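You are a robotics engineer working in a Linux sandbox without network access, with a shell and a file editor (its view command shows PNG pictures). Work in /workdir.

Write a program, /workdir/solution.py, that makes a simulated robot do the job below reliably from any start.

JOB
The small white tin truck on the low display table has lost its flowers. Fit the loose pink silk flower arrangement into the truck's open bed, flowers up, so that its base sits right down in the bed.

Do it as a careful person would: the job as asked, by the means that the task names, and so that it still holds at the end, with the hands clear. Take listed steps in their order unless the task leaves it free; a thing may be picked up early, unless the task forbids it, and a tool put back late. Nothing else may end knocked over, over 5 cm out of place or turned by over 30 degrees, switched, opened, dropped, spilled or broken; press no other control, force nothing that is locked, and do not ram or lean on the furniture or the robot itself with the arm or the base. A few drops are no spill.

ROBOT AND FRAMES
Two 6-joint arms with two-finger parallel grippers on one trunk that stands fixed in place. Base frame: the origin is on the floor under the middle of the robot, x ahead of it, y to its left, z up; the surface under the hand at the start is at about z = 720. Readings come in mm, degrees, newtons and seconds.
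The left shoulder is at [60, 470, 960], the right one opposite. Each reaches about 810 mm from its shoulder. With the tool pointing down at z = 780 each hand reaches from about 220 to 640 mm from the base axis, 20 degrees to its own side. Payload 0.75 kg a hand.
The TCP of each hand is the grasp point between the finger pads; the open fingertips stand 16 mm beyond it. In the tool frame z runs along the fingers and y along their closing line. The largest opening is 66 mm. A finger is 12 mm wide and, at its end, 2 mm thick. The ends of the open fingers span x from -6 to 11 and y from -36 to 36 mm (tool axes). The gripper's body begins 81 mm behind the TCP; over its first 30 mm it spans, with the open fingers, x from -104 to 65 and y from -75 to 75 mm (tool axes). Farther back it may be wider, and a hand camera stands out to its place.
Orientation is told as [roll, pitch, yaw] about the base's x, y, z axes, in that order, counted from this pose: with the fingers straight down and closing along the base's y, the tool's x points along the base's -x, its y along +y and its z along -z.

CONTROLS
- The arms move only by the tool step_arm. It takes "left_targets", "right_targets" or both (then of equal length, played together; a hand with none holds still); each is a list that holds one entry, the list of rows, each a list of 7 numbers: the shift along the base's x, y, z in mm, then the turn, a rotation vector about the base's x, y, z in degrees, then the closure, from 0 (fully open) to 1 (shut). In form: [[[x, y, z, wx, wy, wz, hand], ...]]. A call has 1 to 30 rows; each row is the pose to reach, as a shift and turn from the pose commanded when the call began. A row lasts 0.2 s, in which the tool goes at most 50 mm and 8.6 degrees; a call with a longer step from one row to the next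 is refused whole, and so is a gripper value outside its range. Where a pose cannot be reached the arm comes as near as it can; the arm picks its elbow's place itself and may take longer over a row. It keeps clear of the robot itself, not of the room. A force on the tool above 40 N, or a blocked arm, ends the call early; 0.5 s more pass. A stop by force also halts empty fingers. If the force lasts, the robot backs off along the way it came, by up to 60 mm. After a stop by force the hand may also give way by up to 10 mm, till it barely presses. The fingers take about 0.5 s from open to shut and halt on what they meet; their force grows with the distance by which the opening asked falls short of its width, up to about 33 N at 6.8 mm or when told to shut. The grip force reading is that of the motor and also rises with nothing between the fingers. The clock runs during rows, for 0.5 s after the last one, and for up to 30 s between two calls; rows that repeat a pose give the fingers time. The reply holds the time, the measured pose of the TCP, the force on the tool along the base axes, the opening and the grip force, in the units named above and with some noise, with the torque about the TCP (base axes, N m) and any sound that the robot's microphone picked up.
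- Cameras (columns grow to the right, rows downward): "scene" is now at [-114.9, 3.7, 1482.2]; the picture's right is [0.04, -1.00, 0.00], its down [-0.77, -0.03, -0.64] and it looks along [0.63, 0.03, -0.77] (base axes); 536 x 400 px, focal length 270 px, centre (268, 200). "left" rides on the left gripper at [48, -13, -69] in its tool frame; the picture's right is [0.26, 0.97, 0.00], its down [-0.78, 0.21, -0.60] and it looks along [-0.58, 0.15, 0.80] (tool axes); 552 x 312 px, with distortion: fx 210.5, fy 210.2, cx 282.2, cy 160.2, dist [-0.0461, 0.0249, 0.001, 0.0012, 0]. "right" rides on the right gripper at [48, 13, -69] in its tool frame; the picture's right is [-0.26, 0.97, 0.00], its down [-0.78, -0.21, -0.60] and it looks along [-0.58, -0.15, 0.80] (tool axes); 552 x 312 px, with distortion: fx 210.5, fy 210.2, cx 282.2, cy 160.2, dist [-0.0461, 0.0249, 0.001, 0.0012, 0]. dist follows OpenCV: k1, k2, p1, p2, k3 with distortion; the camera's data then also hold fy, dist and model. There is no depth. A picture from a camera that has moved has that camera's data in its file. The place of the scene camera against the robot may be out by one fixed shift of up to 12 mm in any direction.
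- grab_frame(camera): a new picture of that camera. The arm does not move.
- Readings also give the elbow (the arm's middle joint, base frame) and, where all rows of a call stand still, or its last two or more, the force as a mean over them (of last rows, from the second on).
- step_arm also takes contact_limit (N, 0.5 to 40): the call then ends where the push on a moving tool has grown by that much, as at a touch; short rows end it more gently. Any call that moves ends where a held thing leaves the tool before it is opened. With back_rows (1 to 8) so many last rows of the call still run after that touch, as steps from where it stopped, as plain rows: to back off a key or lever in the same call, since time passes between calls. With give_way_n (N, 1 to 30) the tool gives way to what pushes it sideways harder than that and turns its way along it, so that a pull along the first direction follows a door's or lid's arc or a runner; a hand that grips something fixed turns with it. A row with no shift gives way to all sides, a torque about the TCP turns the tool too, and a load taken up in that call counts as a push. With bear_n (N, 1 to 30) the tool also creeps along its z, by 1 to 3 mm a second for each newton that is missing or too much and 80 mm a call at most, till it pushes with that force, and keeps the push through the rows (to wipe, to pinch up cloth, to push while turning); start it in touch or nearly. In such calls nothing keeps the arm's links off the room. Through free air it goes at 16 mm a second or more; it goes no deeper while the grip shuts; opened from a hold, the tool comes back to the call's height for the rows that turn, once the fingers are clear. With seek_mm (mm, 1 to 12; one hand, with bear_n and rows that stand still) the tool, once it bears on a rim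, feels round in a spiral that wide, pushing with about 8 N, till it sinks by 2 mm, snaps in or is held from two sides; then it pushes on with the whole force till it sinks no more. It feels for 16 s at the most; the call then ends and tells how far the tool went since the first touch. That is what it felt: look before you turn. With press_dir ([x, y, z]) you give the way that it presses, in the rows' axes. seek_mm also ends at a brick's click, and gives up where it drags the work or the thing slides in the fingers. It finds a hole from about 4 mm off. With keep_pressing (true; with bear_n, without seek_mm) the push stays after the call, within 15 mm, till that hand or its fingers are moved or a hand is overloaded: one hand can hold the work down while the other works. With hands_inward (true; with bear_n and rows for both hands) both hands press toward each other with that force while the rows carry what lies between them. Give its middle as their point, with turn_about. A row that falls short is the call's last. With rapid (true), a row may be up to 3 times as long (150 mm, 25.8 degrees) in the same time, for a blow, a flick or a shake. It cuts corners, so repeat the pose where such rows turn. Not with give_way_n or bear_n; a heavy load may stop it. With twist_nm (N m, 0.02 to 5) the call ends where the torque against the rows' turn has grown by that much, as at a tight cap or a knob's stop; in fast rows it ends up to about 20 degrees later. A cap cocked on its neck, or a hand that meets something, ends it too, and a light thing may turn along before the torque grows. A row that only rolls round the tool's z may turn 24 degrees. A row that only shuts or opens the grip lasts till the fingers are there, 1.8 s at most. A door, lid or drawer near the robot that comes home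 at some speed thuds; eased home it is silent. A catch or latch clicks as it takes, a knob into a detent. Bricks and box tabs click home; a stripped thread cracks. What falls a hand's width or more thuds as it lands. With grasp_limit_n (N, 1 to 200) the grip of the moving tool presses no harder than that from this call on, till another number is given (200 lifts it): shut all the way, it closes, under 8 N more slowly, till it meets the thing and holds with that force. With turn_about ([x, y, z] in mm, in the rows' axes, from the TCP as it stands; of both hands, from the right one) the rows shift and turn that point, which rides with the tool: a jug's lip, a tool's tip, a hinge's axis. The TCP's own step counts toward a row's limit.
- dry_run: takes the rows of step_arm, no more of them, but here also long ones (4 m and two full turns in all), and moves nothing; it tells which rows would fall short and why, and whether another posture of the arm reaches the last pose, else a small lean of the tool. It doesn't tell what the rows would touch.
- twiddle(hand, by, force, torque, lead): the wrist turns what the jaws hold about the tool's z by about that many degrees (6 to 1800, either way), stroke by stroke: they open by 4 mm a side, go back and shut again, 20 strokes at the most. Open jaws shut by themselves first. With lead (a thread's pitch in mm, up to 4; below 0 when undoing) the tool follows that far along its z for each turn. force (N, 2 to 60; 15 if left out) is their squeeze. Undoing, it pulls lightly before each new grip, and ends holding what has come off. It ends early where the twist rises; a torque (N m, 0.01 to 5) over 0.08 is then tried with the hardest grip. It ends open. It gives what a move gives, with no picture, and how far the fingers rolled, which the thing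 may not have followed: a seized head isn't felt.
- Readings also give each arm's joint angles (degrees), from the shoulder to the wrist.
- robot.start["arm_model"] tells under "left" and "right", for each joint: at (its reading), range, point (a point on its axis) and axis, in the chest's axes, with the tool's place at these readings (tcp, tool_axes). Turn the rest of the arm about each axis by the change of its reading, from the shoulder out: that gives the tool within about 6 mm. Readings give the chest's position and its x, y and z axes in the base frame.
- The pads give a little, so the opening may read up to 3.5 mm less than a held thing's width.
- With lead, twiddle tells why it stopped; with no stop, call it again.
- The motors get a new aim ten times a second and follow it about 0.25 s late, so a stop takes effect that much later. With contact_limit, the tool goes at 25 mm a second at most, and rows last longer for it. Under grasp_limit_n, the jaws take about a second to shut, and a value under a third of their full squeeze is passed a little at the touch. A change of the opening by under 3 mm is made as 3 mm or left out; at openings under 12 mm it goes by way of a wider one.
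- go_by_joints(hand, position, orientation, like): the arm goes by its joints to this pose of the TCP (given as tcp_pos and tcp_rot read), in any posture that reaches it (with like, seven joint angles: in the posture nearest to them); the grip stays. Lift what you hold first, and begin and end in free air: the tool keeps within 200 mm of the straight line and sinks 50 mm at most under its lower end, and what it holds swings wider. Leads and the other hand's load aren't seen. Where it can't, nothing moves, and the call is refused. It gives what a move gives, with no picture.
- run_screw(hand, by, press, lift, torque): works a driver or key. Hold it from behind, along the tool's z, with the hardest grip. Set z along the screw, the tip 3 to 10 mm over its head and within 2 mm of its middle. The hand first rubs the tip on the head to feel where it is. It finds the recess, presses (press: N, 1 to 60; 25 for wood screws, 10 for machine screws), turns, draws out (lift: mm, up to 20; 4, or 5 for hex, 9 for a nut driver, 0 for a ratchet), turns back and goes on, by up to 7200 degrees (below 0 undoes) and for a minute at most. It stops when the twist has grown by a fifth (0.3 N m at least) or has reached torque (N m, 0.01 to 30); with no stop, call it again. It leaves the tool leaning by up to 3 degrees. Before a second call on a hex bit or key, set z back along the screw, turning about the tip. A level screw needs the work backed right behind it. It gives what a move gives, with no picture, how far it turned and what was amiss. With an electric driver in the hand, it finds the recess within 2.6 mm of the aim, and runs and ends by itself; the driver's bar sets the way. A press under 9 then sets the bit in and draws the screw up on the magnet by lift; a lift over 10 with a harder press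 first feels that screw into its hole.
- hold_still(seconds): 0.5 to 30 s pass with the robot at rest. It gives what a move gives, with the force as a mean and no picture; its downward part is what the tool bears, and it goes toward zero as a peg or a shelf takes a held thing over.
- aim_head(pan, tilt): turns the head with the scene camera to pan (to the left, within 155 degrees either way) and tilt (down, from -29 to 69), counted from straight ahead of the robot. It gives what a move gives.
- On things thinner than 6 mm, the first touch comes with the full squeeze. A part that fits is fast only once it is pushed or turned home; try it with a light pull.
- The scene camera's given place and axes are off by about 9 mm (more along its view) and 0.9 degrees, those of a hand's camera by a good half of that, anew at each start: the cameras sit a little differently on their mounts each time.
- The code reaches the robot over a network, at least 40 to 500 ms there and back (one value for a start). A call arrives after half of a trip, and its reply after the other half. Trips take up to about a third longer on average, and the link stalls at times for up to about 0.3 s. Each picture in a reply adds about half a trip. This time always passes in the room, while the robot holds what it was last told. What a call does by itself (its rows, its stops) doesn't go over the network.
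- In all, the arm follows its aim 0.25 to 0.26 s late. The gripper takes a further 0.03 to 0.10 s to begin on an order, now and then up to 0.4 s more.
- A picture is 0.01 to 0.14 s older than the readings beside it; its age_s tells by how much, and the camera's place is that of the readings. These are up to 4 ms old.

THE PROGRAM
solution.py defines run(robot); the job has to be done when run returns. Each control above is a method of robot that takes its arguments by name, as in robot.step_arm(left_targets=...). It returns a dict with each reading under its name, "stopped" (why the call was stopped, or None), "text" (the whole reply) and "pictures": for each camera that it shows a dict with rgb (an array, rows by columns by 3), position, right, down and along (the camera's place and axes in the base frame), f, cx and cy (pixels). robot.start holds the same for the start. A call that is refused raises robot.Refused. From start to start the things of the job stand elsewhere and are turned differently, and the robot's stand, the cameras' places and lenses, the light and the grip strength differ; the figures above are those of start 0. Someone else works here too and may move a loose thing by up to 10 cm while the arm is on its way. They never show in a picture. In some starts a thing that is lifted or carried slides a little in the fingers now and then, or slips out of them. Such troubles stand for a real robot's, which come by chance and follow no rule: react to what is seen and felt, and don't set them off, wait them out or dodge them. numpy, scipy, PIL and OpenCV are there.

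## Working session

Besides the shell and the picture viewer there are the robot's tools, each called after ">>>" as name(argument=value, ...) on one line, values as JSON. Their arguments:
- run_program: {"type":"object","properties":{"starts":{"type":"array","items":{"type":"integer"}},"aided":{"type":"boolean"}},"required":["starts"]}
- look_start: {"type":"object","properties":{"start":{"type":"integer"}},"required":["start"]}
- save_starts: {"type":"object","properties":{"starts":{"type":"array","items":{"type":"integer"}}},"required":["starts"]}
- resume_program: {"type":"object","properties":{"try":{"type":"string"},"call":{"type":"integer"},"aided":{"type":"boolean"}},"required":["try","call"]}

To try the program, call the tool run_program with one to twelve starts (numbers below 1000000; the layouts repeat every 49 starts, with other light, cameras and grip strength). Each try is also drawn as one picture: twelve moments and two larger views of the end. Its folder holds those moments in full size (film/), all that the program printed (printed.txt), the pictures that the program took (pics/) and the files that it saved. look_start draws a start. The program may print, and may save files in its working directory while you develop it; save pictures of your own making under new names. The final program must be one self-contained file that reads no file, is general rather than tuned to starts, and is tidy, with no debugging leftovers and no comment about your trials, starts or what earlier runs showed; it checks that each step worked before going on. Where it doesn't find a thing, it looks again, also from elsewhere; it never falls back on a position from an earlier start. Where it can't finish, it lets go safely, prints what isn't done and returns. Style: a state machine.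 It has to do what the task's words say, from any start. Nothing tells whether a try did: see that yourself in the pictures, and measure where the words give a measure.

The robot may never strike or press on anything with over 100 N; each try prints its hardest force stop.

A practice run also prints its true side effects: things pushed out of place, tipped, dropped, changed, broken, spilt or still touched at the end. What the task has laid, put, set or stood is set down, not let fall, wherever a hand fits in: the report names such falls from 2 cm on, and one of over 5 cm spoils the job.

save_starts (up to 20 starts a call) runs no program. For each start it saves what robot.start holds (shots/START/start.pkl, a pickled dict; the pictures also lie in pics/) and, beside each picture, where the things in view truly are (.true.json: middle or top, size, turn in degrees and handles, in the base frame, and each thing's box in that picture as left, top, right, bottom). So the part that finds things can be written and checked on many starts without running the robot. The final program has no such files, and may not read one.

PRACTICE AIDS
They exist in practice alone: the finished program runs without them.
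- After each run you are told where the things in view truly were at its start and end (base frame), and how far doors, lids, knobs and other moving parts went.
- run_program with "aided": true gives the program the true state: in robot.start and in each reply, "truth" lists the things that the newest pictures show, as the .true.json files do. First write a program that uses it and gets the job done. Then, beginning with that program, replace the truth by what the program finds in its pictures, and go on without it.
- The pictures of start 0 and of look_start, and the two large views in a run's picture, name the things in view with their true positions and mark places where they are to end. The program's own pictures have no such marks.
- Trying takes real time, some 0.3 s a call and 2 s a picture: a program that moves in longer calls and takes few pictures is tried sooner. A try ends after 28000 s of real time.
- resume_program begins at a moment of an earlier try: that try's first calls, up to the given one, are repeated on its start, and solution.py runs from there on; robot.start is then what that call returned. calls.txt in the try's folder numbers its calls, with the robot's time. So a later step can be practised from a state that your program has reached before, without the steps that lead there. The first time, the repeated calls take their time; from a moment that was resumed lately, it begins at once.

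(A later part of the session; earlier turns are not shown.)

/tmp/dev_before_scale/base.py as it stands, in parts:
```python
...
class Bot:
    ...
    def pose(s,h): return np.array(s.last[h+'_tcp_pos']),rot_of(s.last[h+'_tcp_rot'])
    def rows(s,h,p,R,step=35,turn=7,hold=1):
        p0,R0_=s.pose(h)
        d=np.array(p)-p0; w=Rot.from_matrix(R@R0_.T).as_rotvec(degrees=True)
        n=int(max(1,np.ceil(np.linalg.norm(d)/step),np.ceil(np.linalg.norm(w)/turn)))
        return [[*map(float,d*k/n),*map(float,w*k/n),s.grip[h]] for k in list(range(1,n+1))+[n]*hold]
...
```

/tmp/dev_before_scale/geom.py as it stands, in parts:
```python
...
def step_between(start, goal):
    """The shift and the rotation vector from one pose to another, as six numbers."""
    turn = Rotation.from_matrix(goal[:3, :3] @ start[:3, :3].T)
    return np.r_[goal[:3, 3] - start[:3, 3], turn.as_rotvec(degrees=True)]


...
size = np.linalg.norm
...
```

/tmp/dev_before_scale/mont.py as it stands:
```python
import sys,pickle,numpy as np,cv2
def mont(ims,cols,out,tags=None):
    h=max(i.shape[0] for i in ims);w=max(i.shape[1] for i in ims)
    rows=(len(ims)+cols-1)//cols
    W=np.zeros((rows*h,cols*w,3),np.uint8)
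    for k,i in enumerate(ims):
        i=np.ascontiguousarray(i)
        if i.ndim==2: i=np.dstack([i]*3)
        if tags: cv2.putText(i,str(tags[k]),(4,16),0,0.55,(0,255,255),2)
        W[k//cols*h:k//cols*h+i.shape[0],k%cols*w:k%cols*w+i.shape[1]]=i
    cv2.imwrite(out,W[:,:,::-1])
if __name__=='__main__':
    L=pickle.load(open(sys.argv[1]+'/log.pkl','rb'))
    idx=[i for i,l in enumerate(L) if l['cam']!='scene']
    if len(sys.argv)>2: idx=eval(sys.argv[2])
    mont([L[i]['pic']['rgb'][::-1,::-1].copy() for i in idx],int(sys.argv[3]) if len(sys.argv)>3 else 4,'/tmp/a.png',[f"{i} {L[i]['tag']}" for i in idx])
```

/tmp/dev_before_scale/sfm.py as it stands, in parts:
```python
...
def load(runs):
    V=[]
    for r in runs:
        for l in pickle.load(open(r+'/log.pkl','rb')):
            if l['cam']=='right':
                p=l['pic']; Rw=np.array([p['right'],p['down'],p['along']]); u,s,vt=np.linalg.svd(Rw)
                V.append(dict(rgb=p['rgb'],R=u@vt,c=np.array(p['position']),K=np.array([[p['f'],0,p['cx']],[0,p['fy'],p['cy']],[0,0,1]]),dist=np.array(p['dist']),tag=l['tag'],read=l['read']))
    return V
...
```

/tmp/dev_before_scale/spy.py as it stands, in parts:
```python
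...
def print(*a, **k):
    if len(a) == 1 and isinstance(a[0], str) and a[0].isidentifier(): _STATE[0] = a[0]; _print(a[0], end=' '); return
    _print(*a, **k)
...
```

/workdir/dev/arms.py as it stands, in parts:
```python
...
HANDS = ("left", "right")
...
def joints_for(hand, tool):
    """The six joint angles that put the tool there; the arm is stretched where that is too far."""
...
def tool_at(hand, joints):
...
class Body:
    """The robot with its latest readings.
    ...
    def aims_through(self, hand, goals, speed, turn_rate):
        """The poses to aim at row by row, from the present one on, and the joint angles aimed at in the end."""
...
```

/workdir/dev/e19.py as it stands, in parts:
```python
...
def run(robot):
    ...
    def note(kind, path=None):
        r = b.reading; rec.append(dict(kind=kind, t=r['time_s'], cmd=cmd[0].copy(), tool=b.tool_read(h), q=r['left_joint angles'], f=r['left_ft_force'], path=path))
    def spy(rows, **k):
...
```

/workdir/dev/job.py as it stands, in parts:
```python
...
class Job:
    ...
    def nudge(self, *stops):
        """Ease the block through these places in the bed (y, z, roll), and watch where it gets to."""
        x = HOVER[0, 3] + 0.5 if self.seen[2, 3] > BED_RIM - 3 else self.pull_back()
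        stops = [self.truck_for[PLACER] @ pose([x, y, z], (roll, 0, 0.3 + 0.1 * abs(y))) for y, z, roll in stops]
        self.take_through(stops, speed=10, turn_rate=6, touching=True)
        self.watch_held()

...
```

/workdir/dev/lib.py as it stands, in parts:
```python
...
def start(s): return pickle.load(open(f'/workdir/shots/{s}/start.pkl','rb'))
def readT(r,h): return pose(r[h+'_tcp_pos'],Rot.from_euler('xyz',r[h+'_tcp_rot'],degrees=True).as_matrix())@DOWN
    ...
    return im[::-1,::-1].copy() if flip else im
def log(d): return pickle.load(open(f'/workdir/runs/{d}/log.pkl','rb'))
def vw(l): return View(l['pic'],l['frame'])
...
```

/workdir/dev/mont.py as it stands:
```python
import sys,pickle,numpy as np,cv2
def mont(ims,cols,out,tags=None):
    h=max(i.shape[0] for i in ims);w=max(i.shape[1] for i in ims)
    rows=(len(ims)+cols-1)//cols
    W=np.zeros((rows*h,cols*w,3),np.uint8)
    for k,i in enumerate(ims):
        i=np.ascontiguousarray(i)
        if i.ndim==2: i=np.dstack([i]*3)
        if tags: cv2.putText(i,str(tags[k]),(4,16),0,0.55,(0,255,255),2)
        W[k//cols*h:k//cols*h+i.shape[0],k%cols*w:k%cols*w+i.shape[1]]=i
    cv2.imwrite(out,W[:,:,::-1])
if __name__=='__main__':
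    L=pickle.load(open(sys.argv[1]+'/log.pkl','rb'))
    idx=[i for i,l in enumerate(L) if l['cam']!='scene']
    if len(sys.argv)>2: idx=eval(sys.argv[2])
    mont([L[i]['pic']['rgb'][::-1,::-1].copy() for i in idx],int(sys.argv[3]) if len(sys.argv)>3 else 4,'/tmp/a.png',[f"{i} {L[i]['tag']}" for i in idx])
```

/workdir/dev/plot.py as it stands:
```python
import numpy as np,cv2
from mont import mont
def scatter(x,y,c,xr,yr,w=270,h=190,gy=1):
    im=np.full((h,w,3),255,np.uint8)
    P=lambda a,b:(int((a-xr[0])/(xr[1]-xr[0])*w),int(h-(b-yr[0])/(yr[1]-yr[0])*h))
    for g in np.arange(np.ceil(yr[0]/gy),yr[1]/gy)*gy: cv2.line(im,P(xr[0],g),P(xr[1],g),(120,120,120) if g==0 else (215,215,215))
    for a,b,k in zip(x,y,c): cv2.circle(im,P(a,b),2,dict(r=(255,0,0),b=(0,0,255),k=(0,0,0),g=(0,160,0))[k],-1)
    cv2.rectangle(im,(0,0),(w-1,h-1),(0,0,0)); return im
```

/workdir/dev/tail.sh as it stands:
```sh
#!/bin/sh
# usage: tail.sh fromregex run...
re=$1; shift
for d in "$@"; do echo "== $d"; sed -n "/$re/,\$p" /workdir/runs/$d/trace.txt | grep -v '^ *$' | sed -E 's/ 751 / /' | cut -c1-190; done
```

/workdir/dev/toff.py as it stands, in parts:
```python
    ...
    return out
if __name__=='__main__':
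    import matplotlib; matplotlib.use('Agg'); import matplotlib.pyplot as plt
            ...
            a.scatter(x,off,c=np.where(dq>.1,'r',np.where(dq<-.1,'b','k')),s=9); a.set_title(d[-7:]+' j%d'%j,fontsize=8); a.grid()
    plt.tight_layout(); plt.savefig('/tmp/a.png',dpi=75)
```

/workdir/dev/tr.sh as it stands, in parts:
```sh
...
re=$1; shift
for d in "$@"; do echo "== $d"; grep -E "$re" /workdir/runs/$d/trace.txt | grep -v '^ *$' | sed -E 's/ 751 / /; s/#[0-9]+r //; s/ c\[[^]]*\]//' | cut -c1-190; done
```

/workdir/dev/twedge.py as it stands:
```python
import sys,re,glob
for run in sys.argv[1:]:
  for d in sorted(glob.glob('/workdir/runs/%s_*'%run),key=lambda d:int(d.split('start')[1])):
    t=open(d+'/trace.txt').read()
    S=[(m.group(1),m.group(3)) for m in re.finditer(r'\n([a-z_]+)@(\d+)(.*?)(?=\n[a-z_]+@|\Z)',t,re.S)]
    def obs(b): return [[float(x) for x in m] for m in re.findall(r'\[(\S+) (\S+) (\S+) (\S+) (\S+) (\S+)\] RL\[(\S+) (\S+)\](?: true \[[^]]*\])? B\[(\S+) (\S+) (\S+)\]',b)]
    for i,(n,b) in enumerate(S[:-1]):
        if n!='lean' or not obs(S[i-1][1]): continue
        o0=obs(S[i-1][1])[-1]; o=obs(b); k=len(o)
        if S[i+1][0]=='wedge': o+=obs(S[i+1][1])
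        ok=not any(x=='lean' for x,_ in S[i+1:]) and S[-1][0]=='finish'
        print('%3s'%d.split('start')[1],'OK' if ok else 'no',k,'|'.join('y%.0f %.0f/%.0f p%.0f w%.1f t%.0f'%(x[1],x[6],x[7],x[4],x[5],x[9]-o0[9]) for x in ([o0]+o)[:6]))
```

>>> run_program(starts=[10,14,17,8,19,6,35,26], aided=true)

```text
start 10: the program ran to its end; ended at 129 s after 76 calls; force stops 1, the hardest at 40 N; side effects: none; picture: runs/039_start10/film.png
truly, at the start (base frame, mm): small silk flower arrangement middle [319.0, -204.0, 793.0], turned -144.0 degrees; third top-shelf truck bed top [467.0, 0.0, 751.0], turned 0.0 degrees; third top-shelf truck rear wheels middle [458.0, 0.0, 747.0], turned to 0.0 degrees (shut 0.0, open 360.0); small tin truck middle [555.0, 0.0, 804.0], turned 0.0 degrees; boxwood sprig middle [747.0, -277.0, 740.0], turned 0.0 degrees
truly, at the end (base frame, mm): small silk flower arrangement middle [475.0, 6.0, 825.0], turned -2.0 degrees; navy ceramic pumpkin middle [578.0, 418.0, 814.0], turned -93.0 degrees
truly, parts that move: third top-shelf truck rear wheels turns from 0 (shut) to 360 (open) degrees: 0 at the start, -9.5 to 13.7 on the way, 13.7 at the end; third top-shelf truck front wheels turns from 0 (shut) to 360 (open) degrees: 0 at the start, -7.7 to 16.9 on the way, 16.9 at the end
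look3 choose4 approach4 grasp3 finish1

start 14: the program ran to its end; ended at 132 s after 65 calls; force stops 0; side effects: none; picture: runs/039_start14/film.png
truly, at the start (base frame, mm): small silk flower arrangement middle [397.0, -228.0, 793.0], turned -158.0 degrees; third top-shelf truck bed top [467.0, 0.0, 751.0], turned 0.0 degrees; third top-shelf truck rear wheels middle [458.0, 0.0, 747.0], turned to 0.0 degrees (shut 0.0, open 360.0); small tin truck middle [555.0, 0.0, 804.0], turned 0.0 degrees; third top-shelf truck front wheels middle [645.0, 0.0, 747.0], turned to 0.0 degrees (shut 0.0, open 360.0)
truly, at the end (base frame, mm): small silk flower arrangement middle [474.0, 4.0, 825.0], turned -1.0 degrees; navy ceramic pumpkin middle [578.0, 418.0, 814.0], turned -93.0 degrees
truly, parts that move: third top-shelf truck rear wheels turns from 0 (shut) to 360 (open) degrees: 0 at the start, -6.4 to 13.7 on the way, 13.7 at the end; third top-shelf truck front wheels turns from 0 (shut) to 360 (open) degrees: 0 at the start, -3.4 to 17.8 on the way, 17.8 at the end
look3 choose3 finish1

start 17: the program ran to its end; ended at 1000 s after 366 calls; force stops 7, the hardest at 40 N; side effects: truck was pushed out of place; picture: runs/039_start17/film.png
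truly, at the start (base frame, mm): small silk flower arrangement middle [493.0, -231.0, 793.0], turned 173.0 degrees; third top-shelf truck bed top [517.0, 0.0, 751.0], turned 0.0 degrees; third top-shelf truck rear wheels middle [508.0, 0.0, 747.0], turned to 0.0 degrees (shut 0.0, open 360.0); small tin truck middle [605.0, 0.0, 804.0], turned 0.0 degrees
truly, at the end (base frame, mm): small silk flower arrangement middle [393.0, -43.0, 793.0], turned -28.0 degrees; third top-shelf truck bed top [618.0, -4.0, 751.0], turned 6.0 degrees; navy ceramic pumpkin middle [628.0, 418.0, 814.0], turned -93.0 degrees
truly, parts that move: third top-shelf truck rear wheels turns from 0 (shut) to 360 (open) degrees: 0 at the start, -9.8 to 220.7 on the way, 220.7 at the end; third top-shelf truck front wheels turns from 0 (shut) to 360 (open) degrees: 0 at the start, -12.1 to 216.9 on the way, 216.9 at the end
Not done: the flowers don't sit in the truck's bed, because the step 'look' keeps failing
look15 choose14 approach14 grasp14 lift12 carry_over12 align12 recover12

start 8: the program ran to its end; ended at 134 s after 65 calls; force stops 0; side effects: none; picture: runs/039_start8/film.png
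truly, at the start (base frame, mm): small silk flower arrangement middle [366.0, -156.0, 793.0], turned -91.0 degrees; third top-shelf truck bed top [417.0, 50.0, 751.0], turned 0.0 degrees; third top-shelf truck rear wheels middle [408.0, 50.0, 747.0], turned to 0.0 degrees (shut 0.0, open 360.0); small tin truck middle [505.0, 50.0, 804.0], turned 0.0 degrees; boxwood sprig middle [697.0, -227.0, 740.0], turned 0.0 degrees; navy ceramic pumpkin middle [528.0, 468.0, 814.0], turned -93.0 degrees; jar candle middle [734.0, 330.0, 1004.0], turned -92.0 degrees
truly, at the end (base frame, mm): small silk flower arrangement middle [422.0, 58.0, 825.0], turned -2.0 degrees; navy ceramic pumpkin middle [528.0, 468.0, 814.0], turned -93.0 degrees; candle lid middle [734.0, 330.0, 1059.0], turned -92.0 degrees; jar candle middle [734.0, 330.0, 1004.0], turned -92.0 degrees
truly, parts that move: third top-shelf truck rear wheels turns from 0 (shut) to 360 (open) degrees: 0 at the start, -2.6 to 13 on the way, 9.1 at the end; third top-shelf truck front wheels turns from 0 (shut) to 360 (open) degrees: 0 at the start, 0 to 16.6 on the way, 13.1 at the end
look3 choose3 finish1

start 19: the program ran to its end; ended at 86 s after 54 calls; force stops 0; side effects: posy is still touched; picture: runs/039_start19/film.png
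truly, at the start (base frame, mm): small silk flower arrangement middle [361.0, -92.0, 793.0], turned -128.0 degrees; third top-shelf truck bed top [517.0, 100.0, 751.0], turned 0.0 degrees; small tin truck middle [605.0, 100.0, 804.0], turned 0.0 degrees; third top-shelf truck front wheels middle [695.0, 100.0, 747.0], turned to 0.0 degrees (shut 0.0, open 360.0)
truly, at the end (base frame, mm): small silk flower arrangement middle [238.0, -95.0, 751.0], turned -88.0 degrees; third top-shelf truck bed top [518.0, 100.0, 751.0], turned 0.0 degrees
truly, parts that move: third top-shelf truck front wheels turns from 0 (shut) to 360 (open) degrees: 0 at the start, 0 to 1.1 on the way, 1.1 at the end; third top-shelf truck rear wheels turns from 0 (shut) to 360 (open) degrees: 0 at the start, 0 to 1.1 on the way, 1.1 at the end
Not done: the flowers don't sit in the truck's bed, because the flowers weren't found
survey2 look4 choose3 recover1

start 6: the program ran to its end; ended at 150 s after 82 calls; force stops 0; side effects: none; picture: runs/039_start6/film.png
truly, at the start (base frame, mm): small silk flower arrangement middle [506.0, -156.0, 793.0], turned -66.0 degrees; third top-shelf truck bed top [517.0, 50.0, 751.0], turned 0.0 degrees; third top-shelf truck rear wheels middle [508.0, 50.0, 747.0], turned to 0.0 degrees (shut 0.0, open 360.0); small tin truck middle [605.0, 50.0, 804.0], turned 0.0 degrees
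truly, at the end (base frame, mm): small silk flower arrangement middle [525.0, 50.0, 825.0], turned 2.0 degrees; navy ceramic pumpkin middle [628.0, 468.0, 814.0], turned -93.0 degrees
truly, parts that move: third top-shelf truck rear wheels turns from 0 (shut) to 360 (open) degrees: 0 at the start, 0 to 32.7 on the way, 20.3 at the end; third top-shelf truck front wheels turns from 0 (shut) to 360 (open) degrees: 0 at the start, 0 to 33.3 on the way, 25.4 at the end
look3 choose3 align2 enter3 tip_in2 finish1

start 35: the program ran to its end; ended at 181 s after 87 calls; force stops 0; side effects: none; picture: runs/039_start35/film.png
truly, at the start (base frame, mm): small silk flower arrangement middle [358.0, -241.0, 793.0], turned 45.0 degrees; third top-shelf truck bed top [417.0, 0.0, 751.0], turned 0.0 degrees; small tin truck middle [505.0, 0.0, 804.0], turned 0.0 degrees; boxwood sprig middle [697.0, -277.0, 740.0], turned 0.0 degrees; third top-shelf truck front wheels middle [595.0, 0.0, 747.0], turned to 0.0 degrees (shut 0.0, open 360.0)
truly, at the end (base frame, mm): small silk flower arrangement middle [425.0, 5.0, 825.0], turned -2.0 degrees; third top-shelf truck bed top [422.0, 5.0, 751.0], turned -2.0 degrees; navy ceramic pumpkin middle [528.0, 418.0, 814.0], turned -93.0 degrees; candle lid middle [734.0, 280.0, 1059.0], turned -92.0 degrees; candle lid middle [742.0, 380.0, 1059.0], turned -88.0 degrees; jar candle middle [734.0, 280.0, 1004.0], turned -92.0 degrees
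truly, parts that move: third top-shelf truck front wheels turns from 0 (shut) to 360 (open) degrees: 0 at the start, -2.1 to 19.5 on the way, 14.4 at the end; third top-shelf truck rear wheels turns from 0 (shut) to 360 (open) degrees: 0 at the start, -2.1 to 19.4 on the way, 14.1 at the end
look6 choose6 approach3 grasp3 stage2 enter2 tip_in2 finish1

start 26: the program ran to its end; ended at 128 s after 66 calls; force stops 0; side effects: none; picture: runs/039_start26/film.png
truly, at the start (base frame, mm): small silk flower arrangement middle [433.0, -260.0, 793.0], turned 163.0 degrees; third top-shelf truck bed top [467.0, 0.0, 751.0], turned 0.0 degrees; third top-shelf truck rear wheels middle [458.0, 0.0, 747.0], turned to 0.0 degrees (shut 0.0, open 360.0); small tin truck middle [555.0, 0.0, 804.0], turned 0.0 degrees
truly, at the end (base frame, mm): small silk flower arrangement middle [467.0, 7.0, 825.0], turned -2.0 degrees; navy ceramic pumpkin middle [578.0, 418.0, 814.0], turned -93.0 degrees
truly, parts that move: third top-shelf truck rear wheels turns from 0 (shut) to 360 (open) degrees: 0 at the start, -8.5 to 7.2 on the way, -1.9 at the end; third top-shelf truck front wheels turns from 0 (shut) to 360 (open) degrees: 0 at the start, -4.7 to 10 on the way, 1 at the end
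look3 choose3 enter2 finish1
```

```bash
cd /workdir/runs; python3 ../dev/summ.py 039 | cut -c1-220; python3 ../dev/twedge.py 039; ../dev/tail.sh '^choose.*left True' 039_start17 | sed -E 's/#[0-9]+r //; s/stopped in //' | sed -n '1,20p' | cut -c1-170;  ../dev/tail.sh '^lift' 039_start19 | cut -c1-170
```

```text
6 S T l a g8.4 st l l a g8.4 ^ A5 E t E A2 E t n W2(70/-0/-0) LOW4(42/-1/-0) I1(29/-2/-0) OK B (7, 0, 2)
8 S T l a g8.6 st l l a g8.5 ^ A2 E t n W3(66/-0/-0) LOW5(34/1/0) I1(34/-0/0) OK B (4, 8, -2)
10 S T l a g0.0!F a a g8.4 st l l a g7.7 ^ A2 E t n W3(62/-0/-1) LOW4(40/-0/-2) I1(29/-1/-0) OK B (6, 7, -2)
14 S T l a g8.4 st l l a g8.4 ^ A2 E t n2 W3(70/0/-0) LOW4(38/-0/-0) I1(32/-0/0) OK B (6, 4, -1)
17 S T l a g8.4 st l l a g8.5 ^ A4 REC l a g8.5 ^ A11!F REC l a g8.5 ^ A3 REC l a g8.4 ^ A5? REC l a g8.4 ^ A5? REC l a g8.3 ^ A5? REC l a g8.3 ^ A5? REC l a g8.4 ^ A5? REC l a g8.4 ^ A5? REC l a g22.6 a g8.4 ^ A5? REC l
19 S T l a g8.3 st l l a g8.5 ^ ! REC l3 S6 give_up B (1, 0, 0)
26 S T l a g8.3 st l l a g8.3 ^ A3 E t n2 W2(71/-0/-0) E LOW1(67/-1/1) I1(67/-1/0) P1(31/0/-0) I1(30/-1/0) OK B (-2, 7, -2)
35 S T l a g8.3 st l l l a g8.5 st l l a g7.7 ^ A2 E t E t n W1(70/-1/-0) LOW3(51/-1/-1) I1(49/-1/-2) P2(31/-1/1) I1(30/-0/-0) OK B (5, 5, -2)
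  6 OK 1 y-1 74/72 p0 w0.3 t0|y-2 74/69 p0 w1.3 t3|y1 71/71 p-1 w1.4 t6|y1 70/70 p-0 w0.6 t6
  8 OK 1 y-4 75/71 p0 w0.9 t0|y-1 76/72 p-0 w1.6 t5|y-1 72/71 p0 w0.3 t6|y-1 72/72 p0 w0.6 t8|y-1 66/66 p-0 w0.6 t9
 10 OK 1 y-4 74/70 p-0 w1.1 t0|y-1 74/69 p-0 w0.4 t3|y-0 71/69 p0 w0.6 t5|y0 71/71 p-0 w0.5 t7|y-0 62/61 p-1 w0.3 t8
 14 OK 2 y-1 75/71 p-0 w0.7 t0|y-2 74/67 p0 w-0.6 t0|y-1 76/72 p-0 w1.3 t4|y0 72/70 p-0 w-0.0 t5|y-1 71/70 p0 w0.5 t7|y-0 70/70 p-0 w0.5 t8
 26 OK 2 y-2 74/71 p-0 w0.4 t0|y-1 74/70 p0 w0.4 t2|y-1 74/70 p-0 w0.7 t4|y0 72/71 p0 w0.6 t7|y1 71/71 p-0 w0.5 t6
 35 OK 1 y1 73/69 p-0 w0.8 t0|y-0 73/68 p0 w0.5 t4|y1 70/70 p-0 w0.7 t6
== 039_start17
choose@52 left True -19 26 
look@55 #6l F9.3 true [-204 -58 0] y-1 t0 B[517 0 0] 
choose@59 left True -19 26 
approach@67 #7l H10.3 true [-204 -58 0] y-1 t0 B[517 0 0] 
grasp@70 gap 8.5 
lift@75 gap 8.5 
carry_over@77 gap 8.5 
align@80 T105 H11.5 [-17.4 -9.5 125.2 -0.4 0.2 -1.2] RL[126 125] true [-17 -9 124] B[517 0 0] g8.5 
    e[-0 -3 -10] fz4 T101 H8.3 [-11.1 -4.5 88.6 -0.4 -0.0 1.2] RL[89 88] true [-9 -3 87] B[527 0 0] g8.4 
    e[-1 -1 -10] fz-2 T97 H9.1 [-10.6 -1.4 87.1 -0.8 0.8 0.6] RL[88 87] true [-9 -1 87] B[536 0 0] g8.3 
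    e[1 1 -12] fz-2 T96 H8.7 [-10.2 0.0 85.6 -0.5 1.3 0.3] RL[86 86] true [-10 -0 86] B[546 0 0] g8.3 
recover@91 g8.7> 
look@106 #12l F9.9 true [-180 -46 0] y-20 t0 B[510 -7 3] 
choose@109 left True -19 26 
approach@113 #13l H9.2 true [-180 -46 0] y-20 t0 B[510 -7 3] 
grasp@117 gap 8.5 
lift@122 gap 8.4 
carry_over@123 gap 8.4 
align@127 T91 H3.4 #15r T82 H12.5 [1.4 -3.5 119.8 -1.5 -0.5 -1.9] RL[121 119] true [2 -4 120] B[526 -6 3] g8.4 
== 039_start19
lift@58 gap 8.5 
carry_over@59 [STOP: stopped in row 10 (left hand): the held thing left the tool; the commanded pose is now the] 
recover@62 g0.0> 
look@66 #8l F0.0 #9l F0.0 #10l F0.0 true [-283 -195 -42] y-88 t103 B[518 100 0] 
survey@73 #11s #12s #13s #14s #15l #16r 
give_up@84 
```

```bash
cd /workdir/dev; python3 - <<'E'
import sys; sys.path.insert(0,'/workdir/dev')
from lib import *
import glob
np.set_printoptions(precision=2)
for d in ('039_start17','038_start7','039_start6'):
    print(d)
    M=[m for m in pickle.load(open(f'/workdir/runs/{d}/moves.pkl','rb')) if m['hand']=='left' and m['state'] in('carry_over','align','lift')]
    for m in M[:6]:
        q0,q1,qg=[joints_for('left',x) for x in (m['start'],m['end'],m['goals'][-1])]
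        print('  %-6s'%m['state'][:5],'q',np.round(q0[1:3]),'l0',m['lead0'][1:3],'dq',(qg-q0)[1:3],'err',(q1-qg)[1:3],'e',np.round(step_between(m['goals'][-1],m['end'])[:3]),'f',np.round(m['f1']))
L=log('039_start17')
for l in L[8:12]: print(l['read']['left_joint angles'],np.round(joints_for('left',readT(l['read'],'left')),1),l['read']['left_moment'])
# all free-air align moves: z error against elbow angle and elbow travel
R=[]
for d in glob.glob('/workdir/runs/03[789]_*'):
    for m in pickle.load(open(d+'/moves.pkl','rb')):
        if m['hand']=='left' and m['ok'] and m['state'] in('align','carry_over','approach','lift'):
            q0,q1,qg=[joints_for('left',x) for x in (m['start'],m['end'],m['goals'][-1])]
            R.append([qg[2],(qg-q0)[1],(qg-q0)[2],(q1-qg)[1],(q1-qg)[2],step_between(m['goals'][-1],m['end'])[2]])
R=np.array(R)
for a,b in((20,35),(35,42),(42,50),(50,60),(60,80),(80,130)):
  for nm,k in (('out',(R[:,1]>.5)&(R[:,2]<-.5)),('other',~((R[:,1]>.5)&(R[:,2]<-.5)))):
    k=k&(R[:,0]>=a)&(R[:,0]<b)
    if k.any(): print(a,b,nm,k.sum(),R[k,3:].mean(0),R[k,3:].std(0))
E
```

```text
039_start17
  lift   q [39. 75.] l0 [1.15 0.55] dq [-1.99 -1.5 ] err [ 0.65 -0.24] e [-1.  0. -6.] f [ -1.   4. -10.]
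  carry  q [38. 73.] l0 [-1.15 -0.31] dq [  3.13 -25.34] err [ 2.31 -4.76] e [ 0. -7.  1.] f [-21.  28. -10.]
  align  q [44. 42.] l0 [-1.15  0.55] dq [1.92 1.55] err [0.71 0.67] e [ -0.  -3. -10.] f [-11.  12.   4.]
  align  q [46. 45.] l0 [ 0.44 -0.12] dq [ 1.9  -5.59] err [0.82 0.2 ] e [ -1.  -1. -10.] f [-21.  23.  -2.]
  align  q [49. 39.] l0 [ 0.33 -0.55] dq [ 3.59 -8.86] err [ 1.21 -0.32] e [  1.   1. -12.] f [-21.  28.  -2.]
  lift   q [36. 81.] l0 [1.15 0.16] dq [-2.12 -1.42] err [0.52 0.38] e [-2.  2. -8.] f [ -0.   3. -10.]
038_start7
  lift   q [39. 73.] l0 [ 1.15 -0.55] dq [-1.84 -1.73] err [ 0.65 -0.65] e [ 1. -1. -3.] f [ -1.   2. -10.]
  carry  q [38. 71.] l0 [-1.15  0.1 ] dq [  5.42 -28.57] err [ 2.82 -5.62] e [ 3. -6.  1.] f [-19.  26.  -9.]
  align  q [46. 36.] l0 [-1.15  0.55] dq [1.21 3.13] err [0.47 1.42] e [  4.   1. -12.] f [ 15. -21.  17.]
  align  q [48. 41.] l0 [ 0.68 -0.55] dq [-8.14 15.89] err [0.26 0.66] e [-3.  1. -7.] f [ 14. -22.   6.]
  align  q [40. 57.] l0 [-1.15 -0.11] dq [ 2.01 -4.87] err [0.43 0.39] e [ 2.  4. -8.] f [-14.  20.  -1.]
  align  q [42. 53.] l0 [ 0.72 -0.55] dq [ 0.97 -2.81] err [0.32 0.56] e [ 1.  3. -7.] f [-15.  21.  -1.]
039_start6
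  lift   q [51. 52.] l0 [1.15 0.5 ] dq [-1.42 -2.16] err [ 0.5  -0.06] e [-0.  0. -5.] f [ -2.   3. -10.]
  carry  q [50. 50.] l0 [-1.15 -0.49] dq [-20.27  16.99] err [ 0.81 -2.5 ] e [ 2. -6.  6.] f [ 13. -17.   2.]
  align  q [31. 64.] l0 [-1.15  0.55] dq [2.64 1.18] err [-0.57  0.91] e [-3.  1.  0.] f [ 2. -4.  6.]
  align  q [33. 66.] l0 [ 1.15 -0.36] dq [-0.05  0.54] err [0.09 0.81] e [-1.  2. -6.] f [ 6. -6.  5.]
  align  q [33. 68.] l0 [ 0.67 -0.26] dq [ 0.2  -1.44] err [-0.1   0.99] e [-3.  1. -5.] f [-14.  19.  -5.]
  align  q [33. 67.] l0 [ 1.15 -0.55] dq [ 0.21 -1.17] err [ 0.11 -0.19] e [ 1.  0. -0.] f [-15.  17.  -6.]
[53.9, 43.6, 0.0, 42.4, -14.8, 74.0, 34.7] [ 53.9  43.6  42.5 -14.8  73.9  34.8] [-0.21, -0.3, -0.07]
[52.5, 46.3, 0.0, 44.4, -15.6, 69.4, 35.5] [ 52.5  46.2  44.7 -15.6  69.2  35.5] [-0.16, -0.12, -0.02]
[51.4, 48.9, 0.0, 39.3, -14.5, 72.4, 32.3] [ 51.4  48.9  39.3 -14.5  72.4  32.3] [-0.37, -0.23, -0.1]
[50.8, 53.8, 0.0, 29.8, -14.8, 77.7, 29.8] [ 50.8  53.7  30.1 -14.8  77.4  29.8] [-0.57, -0.07, -0.1]
20 35 out 9 [ 0.79 -0.12 -8.11] [0.7  1.16 2.8 ]
20 35 other 14 [ 0.84 -0.76 -5.12] [0.55 1.15 4.07]
35 42 out 5 [ 1.61 -2.4  -5.52] [1.84 4.29 2.93]
35 42 other 4 [ 0.35  0.31 -5.47] [0.3  0.69 5.94]
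42 50 out 15 [ 1.99 -3.2  -2.39] [0.53 1.48 3.  ]
42 50 other 11 [ 0.79 -0.12 -8.35] [0.3  0.5  3.14]
50 60 out 15 [ 1.08 -0.22 -9.44] [0.95 0.83 5.97]
50 60 other 39 [ 0.64 -0.12 -6.34] [0.73 1.2  7.51]
60 80 out 20 [ 0.08  0.18 -1.89] [0.49 0.35 4.57]
60 80 other 58 [ 0.25 -0.1  -1.91] [0.78 1.09 7.66]
80 130 out 6 [ 0.26  0.31 -3.77] [0.93 0.54 4.73]
80 130 other 65 [ 0.07 -0.22  0.16] [0.68 1.04 7.4 ]
```

```bash
cd /workdir/dev; cat > ttau.py <<'E'
import sys; sys.path.insert(0,'/workdir/dev')
from lib import *
import glob
from plot import *
class R: start=start(0)
def torques(hand,q,f,m):
    T=tool_at(hand,q)
    J=np.array([step_between(T,tool_at(hand,q+.01*e))/.01 for e in np.eye(6)])
    return np.degrees(J[:,:3]@f/1000)+J[:,3:]@m
b=Body(R); rows=[]
for d in sorted(glob.glob('/workdir/runs/03[789]_*')):
    L=pickle.load(open(d+'/log.pkl','rb')); rd={round(l['time'],2):l['read'] for l in L if l['time']}
    M=[m for m in pickle.load(open(d+'/moves.pkl','rb')) if m['hand']=='left']
    prev=None
    for m in M:
        r=rd.get(round(m['time'],2)); q1=joints_for('left',m['end'])
        tau=torques('left',q1,np.array(r['left_ft_force']),np.array(r['left_moment'])) if r and m['ok'] else None
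        if tau is not None and prev is not None and m['state'] in('align','enter','tip_in','lean','wedge'):
            b.tool_read=lambda h:m['start']; b.lead['left']=m['lead0']
            aims,aimed=b.aims_through('left',m['goals'],m['k'].get('speed',160),m['k'].get('turn_rate',36))
            q0=joints_for('left',m['start'])
            rows.append(dict(d=d,st=m['state'],doff=aimed-m['lead0']-q1,dtau=tau-prev,tau=tau,dq=q1-q0,q=q1))
        prev=tau
if __name__=='__main__':
    ims=[];tags=[]
    for j,(xr,yr) in enumerate([(1,3),(4,9),(2,4),(.6,1),(1,1),(.6,.5)]):
        x=np.array([r['doff'][j] for r in rows]);y=np.array([r['dtau'][j] for r in rows]); k=x@y/(x@x)
        print(j,'k',round(k,2),'resid deg',np.std(x-y/k).round(2),'sd',x.std().round(2))
        ims.append(scatter(x,y,['r' if r['st']=='align' else 'b' for r in rows],(-xr,xr),(-yr,yr),w=200,h=200,gy=1 if yr>1 else .25)); tags.append(j)
    ds=sorted({r['d'] for r in rows})
    for j,yr in ((0,2),(1,6),(2,3)):
        k=[r for r in rows if r['st'] in('align','enter')]
        ims+=[scatter([ds.index(r['d'])+.3*np.random.rand() for r in k],[r['tau'][j] for r in k],['r' if r['dq'][j]>.15 else 'b' if r['dq'][j]<-.15 else 'k' for r in k],(-1,len(ds)),(-yr,yr),w=400,h=200)]
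    top=np.hstack(ims[:6]); bot=np.hstack(ims[6:]); cv2.imwrite('/tmp/a.png',np.vstack([top,bot])[:,:,::-1])
E
python3 ttau.py
```

```text
0 k -3.4 resid deg 0.42 sd 0.23
1 k 0.4 resid deg 10.28 sd 1.41
2 k -6.62 resid deg 0.68 sd 0.98
3 k -0.8 resid deg 0.59 sd 0.38
4 k 4.66 resid deg 0.95 sd 0.59
5 k -0.12 resid deg 0.77 sd 0.45
```

View /tmp/a.png

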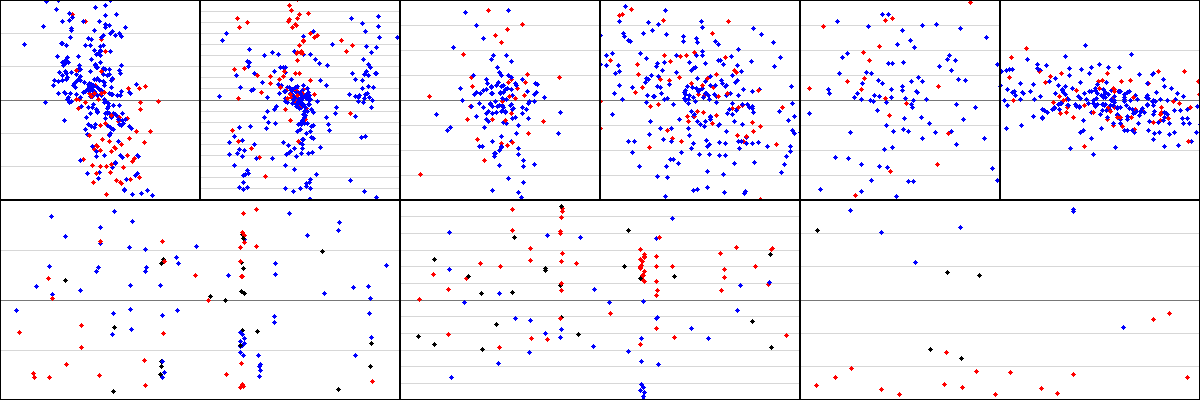

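```bash
cd /workdir/dev; python3 - <<'E'
import re
p=open('ttau.py').read()
p=p.replace("""    T=tool_at(hand,q)
    J=np.array([step_between(T,tool_at(hand,q+.01*e))/.01 for e in np.eye(6)])
    return np.degrees(J[:,:3]@f/1000)+J[:,3:]@m""","""    W=pose([0,0,-float(sys.argv[1])]); T=tool_at(hand,q)@W
    J=np.array([step_between(T,tool_at(hand,q+.01*e)@W)/.01 for e in np.eye(6)])
    return np.r_[np.degrees(J[:3,:3]@f/1000),J[3:,3:]@m]""").replace("((0,2),(1,6),(2,3))","((0,4),(1,10),(2,6))").replace("[(1,3),(4,9),(2,4),(.6,1),(1,1),(.6,.5)]","[(1,6),(4,14),(2,8),(.6,1),(1,1),(.6,.5)]")
open('ttau.py','w').write(p)
E
python3 ttau.py 0|head -3; python3 ttau.py 100|head -3; python3 ttau.py 199.7
```

```text
0 k -3.55 resid deg 0.43 sd 0.23
1 k 0.56 resid deg 7.98 sd 1.41
2 k -6.99 resid deg 0.68 sd 0.98
0 k -2.64 resid deg 0.33 sd 0.23
1 k -0.8 resid deg 3.16 sd 1.41
2 k -4.76 resid deg 0.68 sd 0.98
0 k -1.73 resid deg 0.23 sd 0.23
1 k -2.16 resid deg 0.46 sd 1.41
2 k -2.54 resid deg 0.79 sd 0.98
3 k -0.23 resid deg 0.56 sd 0.38
4 k -0.58 resid deg 0.75 sd 0.59
5 k -0.12 resid deg 0.77 sd 0.45
```

View /tmp/a.png

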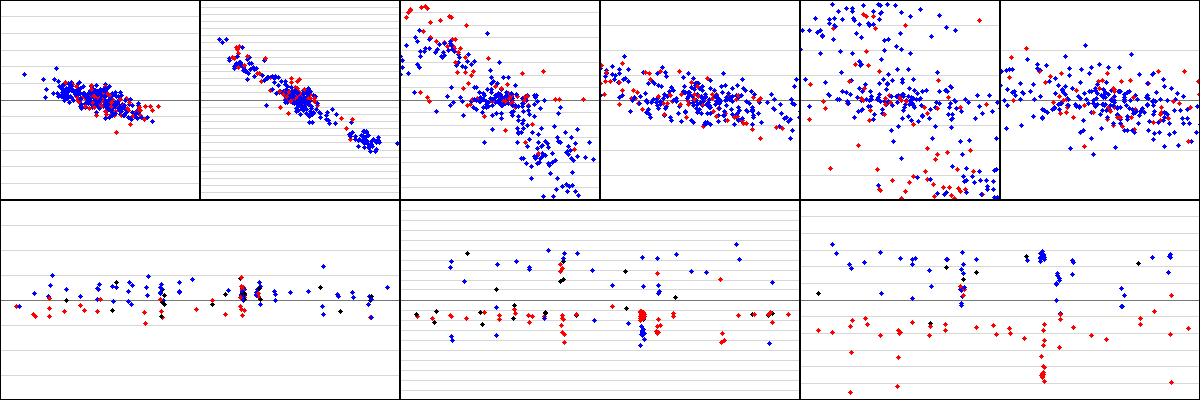

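```bash
cd /workdir/dev; cat > tlead.py <<'E'
import sys; sys.path.insert(0,'/workdir/dev')
from lib import *
import glob
from plot import *
np.set_printoptions(precision=2)
class R: start=start(0)
def torques(hand,q,f):
    W=pose([0,0,-199.7]); T=tool_at(hand,q)@W
    J=np.array([((tool_at(hand,q+.01*e)@W)-T)[:3,3]/.01 for e in np.eye(6)[:3]])
    return np.degrees(J@f/1000)
b=Body(R); rows=[]
for d in sorted(glob.glob('/workdir/runs/03[789]_*')):
  for h in HANDS:
    M=[m for m in pickle.load(open(d+'/moves.pkl','rb')) if m['hand']==h]
    prev=None
    for m in M:
        b.tool_read=lambda h:m['start']; b.lead[h]=m['lead0']
        aims,aimed=b.aims_through(h,m['goals'],m['k'].get('speed',160),m['k'].get('turn_rate',36))
        q0,q1,qg=[joints_for(h,x) for x in (m['start'],m['end'],m['goals'][-1])]
        r=dict(d=d,h=h,st=m['state'],ok=m['ok'],l0=m['lead0'],la=aimed-qg,err=q1-qg,dq=qg-q0,q0=q0,q1=q1,t0=torques(h,q0,np.array(m['f0'])),t1=torques(h,q1,np.array(m['f1'])),prev=prev,dist=size((m['goals'][-1]-m['start'])[:3,3]),n=len(m['goals']),speed=m['k'].get('speed',160),gap=m['gap'],f0=m['f0'],f1=m['f1'])
        rows.append(r); prev=r
pickle.dump(rows,open('/tmp/lead.pkl','wb'))
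E
python3 tlead.py; python3 - <<'E'
import pickle,numpy as np
np.set_printoptions(precision=2,suppress=True)
rows=pickle.load(open('/tmp/lead.pkl','rb'))
P=np.array([0.22, 1.15, 0.55])
K=[r for r in rows if r['ok'] and r['prev'] and r['prev']['ok'] and r['st'] in('align','grasp','lift') and r['dist']<60 and r['prev']['st'] not in ('wedge','lean','tip_in','enter') and r['q1'][2]>35]
print(len(K))
for j in range(3):
    k=[r for r in K if abs(r['la'][j])>.95*P[j] and abs(r['err'][j]+r['dq'][j])>.1]
    y=np.array([r['err'][j] for r in k]); F=dict(one=[1]*len(k),l0=[r['l0'][j] for r in k],la=[r['la'][j] for r in k],t0=[r['t0'][j] for r in k],pla=[r['prev']['la'][j] for r in k],dq=[r['dq'][j] for r in k],held=[4<r['gap']<12 for r in k])
    print('joint',j,len(k),'mean %.2f sd %.2f'%(y.mean(),y.std()))
    for names in (['one','l0','la'],['one','l0','la','pla'],['one','l0','la','t0'],['one','l0','la','t0','pla'],['one','l0','la','t0','pla','dq','held']):
        X=np.array([F[n] for n in names],float).T; c=np.linalg.lstsq(X,y,rcond=None)[0]; print('   ',dict(zip(names,c.round(2).tolist())),'res %.2f'%np.std(y-X@c))
E
```

```text
414
joint 0 270 mean -0.01 sd 0.20
    {'one': -0.01, 'l0': -0.47, 'la': 0.28} res 0.18
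    {'one': 0.0, 'l0': -0.91, 'la': 0.44, 'pla': 0.63} res 0.14
    {'one': -0.0, 'l0': -0.61, 'la': 0.29, 't0': -0.2} res 0.16
    {'one': 0.0, 'l0': -0.9, 'la': 0.43, 't0': -0.05, 'pla': 0.58} res 0.14
    {'one': 0.0, 'l0': -0.91, 'la': 0.46, 't0': -0.04, 'pla': 0.57, 'dq': -0.0, 'held': -0.01} res 0.14
joint 1 365 mean 0.06 sd 0.63
    {'one': 0.18, 'l0': 0.05, 'la': -0.23} res 0.58
    {'one': 0.04, 'l0': -0.62, 'la': -0.2, 'pla': 0.7} res 0.46
    {'one': 0.09, 'l0': -0.39, 'la': -0.13, 't0': -0.18} res 0.49
    {'one': 0.04, 'l0': -0.64, 'la': -0.16, 't0': -0.09, 'pla': 0.51} res 0.45
    {'one': -0.02, 'l0': -0.64, 'la': -0.11, 't0': -0.08, 'pla': 0.54, 'dq': -0.01, 'held': 0.17} res 0.44
joint 2 388 mean 0.26 sd 0.58
    {'one': 0.26, 'l0': 0.14, 'la': -0.07} res 0.57
    {'one': 0.21, 'l0': -0.46, 'la': 0.05, 'pla': 0.67} res 0.52
    {'one': 0.22, 'l0': -0.18, 'la': 0.0, 't0': -0.1} res 0.55
    {'one': 0.21, 'l0': -0.46, 'la': 0.05, 't0': -0.0, 'pla': 0.67} res 0.52
    {'one': 0.12, 'l0': -0.52, 'la': 0.52, 't0': -0.02, 'pla': 0.62, 'dq': -0.07, 'held': 0.14} res 0.48
```

```bash
cd /workdir/dev; python3 - <<'E'
import sys; sys.path.insert(0,'/workdir/dev')
from lib import *
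import glob,os,re
from collections import defaultdict
n=defaultdict(int); dur=defaultdict(float)
for d in sorted(glob.glob('/workdir/runs/0[23]*_*')):
    if not os.path.exists(d+'/moves.pkl'): continue
    M=pickle.load(open(d+'/moves.pkl','rb')); L=None
    last={}; t0={}; z0={}; tp=0
    for m in M:
        h=m['hand']; g0=last.get(h,66); g=m['gap']; last[h]=g
        if g0>20 and g<12 or (g0>20 and m['state'] in('lift','stage','lift_over_bed')): t0[h]=tp; z0[h]=m['start'][:3,3]; g0=8.3; n[h+m['state']]+=1
        if 6<g0<12 and g<g0-.9 and m['state']!='press':
            L=L or pickle.load(open(d+'/log.pkl','rb'))
            nx=[l for l in L if l['time'] and l['time']>=m['time']-.01 and 'F' in l['truth']]
            tr=nx[0]['truth'] if nx else {}
            rel=np.round(m['end'][:3,3]-np.r_[tr['B']['top'][:2],720]-[-37,0,132]) if 'B' in tr else None
            print(d.split('runs/')[1],h[0],m['state'][:6],'g%.1f>%.1f'%(g0,g),'t%.1f-%.1f'%(tp-t0.get(h,0),m['time']-t0.get(h,0)),'moved',np.round(m['end'][:3,3]-z0.get(h,0)),'rel',rel,'tilt',tr.get('F',{}).get('tilt'),'' if m['ok'] else 'STOP')
        tp=m['time'] if m['time']>tp else tp
print(dict(n))
E
```

```text
030_start16 l enter g8.3>0.0 t0.0-4.2 moved [ 37. -14. -39.] rel [ 29. -10.  81.] tilt 8 
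030_start27 l enter g8.3>0.0 t0.0-6.3 moved [ 24.  18. -43.] rel [15. 17. 81.] tilt 10 
030_start9 l lift_o g8.2>0.0 t2.9-4.9 moved [ -2.   4. 102.] rel [-130. -150.  108.] tilt 0 STOP
031_start16 l enter g8.3>0.0 t0.0-2.9 moved [ 21.  -5. -36.] rel [ 4.  4. 84.] tilt 9 
031_start27 l enter g8.3>0.0 t0.0-4.0 moved [ 38. -13. -33.] rel [36. -6. 90.] tilt 0 
031_start65 l enter g8.3>0.0 t0.0-3.2 moved [ 29. -15. -36.] rel [21. -6. 82.] tilt 2 
034_start16 l enter g9.7>8.5 t217.2-222.6 moved [  4. 165.  82.] rel [ 15. -27.  79.] tilt 5 
034_start2 l lift g8.3>0.0 t0.0-2.5 moved [-2.  2. 24.] rel [-104. -166.   28.] tilt 0 
034_start2 l enter g9.6>8.6 t178.0-183.1 moved [ 91. 159.  72.] rel [-13.  -3.  76.] tilt 6 
034_start27 l enter g6.7>4.3 t101.8-107.5 moved [134. 186.  93.] rel [-3.  8. 97.] tilt 2 
034_start9 l carry_ g9.9>0.0 t2.7-4.1 moved [-2.  4. 28.] rel [-136. -155.   35.] tilt 0 STOP
034_start9 l lift g8.3>0.0 t0.0-3.3 moved [-0. -0. 31.] rel [-135. -144.   38.] tilt 0 STOP
035_start27 r stage g8.3>4.3 t0.0-3.4 moved [12.  0. 15.] rel [ -96. -188.   15.] tilt 0 
035_start27 l lift g8.3>0.0 t0.0-3.8 moved [-0. -1. 24.] rel [-106. -176.   29.] tilt 0 STOP
036_start2 r stage g8.3>7.0 t0.0-2.9 moved [72. 77. 12.] rel [ -95. -178.   14.] tilt 0 
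036_start2 l recove g8.3>0.0 t5.4-7.7 moved [-2. -2. 95.] rel [-111. -180.   97.] tilt 0 STOP
036_start4 r stage g9.9>6.7 t2.9-3.9 moved [-69.  79.  10.] rel [-122. -169.   13.] tilt 0 
037_start2 r stage g8.3>4.9 t0.0-2.9 moved [72. 77. 14.] rel [ -95. -178.   17.] tilt 0 
037_start4 l carry_ g8.3>0.0 t2.5-6.0 moved [110.  87. 126.] rel [-51. -32. 127.] tilt 72 STOP
038_start35 r stage g8.3>5.6 t0.0-5.3 moved [-54. 129.  15.] rel [-102. -145.   15.] tilt 0 
038_start35 l carry_ g8.3>0.0 t2.5-4.5 moved [-2. -1. 99.] rel [-121. -159.  106.] tilt 0 STOP
038_start35 l lift g8.3>5.4 t0.0-2.5 moved [-1.  1. 16.] rel [-131. -148.   22.] tilt 0 
038_start35 l lift g8.3>3.2 t0.0-2.5 moved [ 1.  0. 19.] rel [-131. -147.   25.] tilt 0 
038_start35 l carry_ g8.3>0.0 t2.4-4.3 moved [-3.  3. 99.] rel [-141. -138.  106.] tilt 0 STOP
038_start7 r stage g8.3>6.1 t0.0-4.5 moved [-96. 175.  14.] rel [-201.  -36.   15.] tilt 0 
039_start19 l carry_ g8.5>0.0 t2.4-5.3 moved [ 70. 139. 129.] rel [-54. -37. 130.] tilt 103 STOP
{'rightstage': 71, 'leftlift_over_bed': 21, 'rightlift_over_bed': 20, 'leftstage': 3, 'leftenter': 16, 'leftlift': 71, 'leftpress': 13}
```

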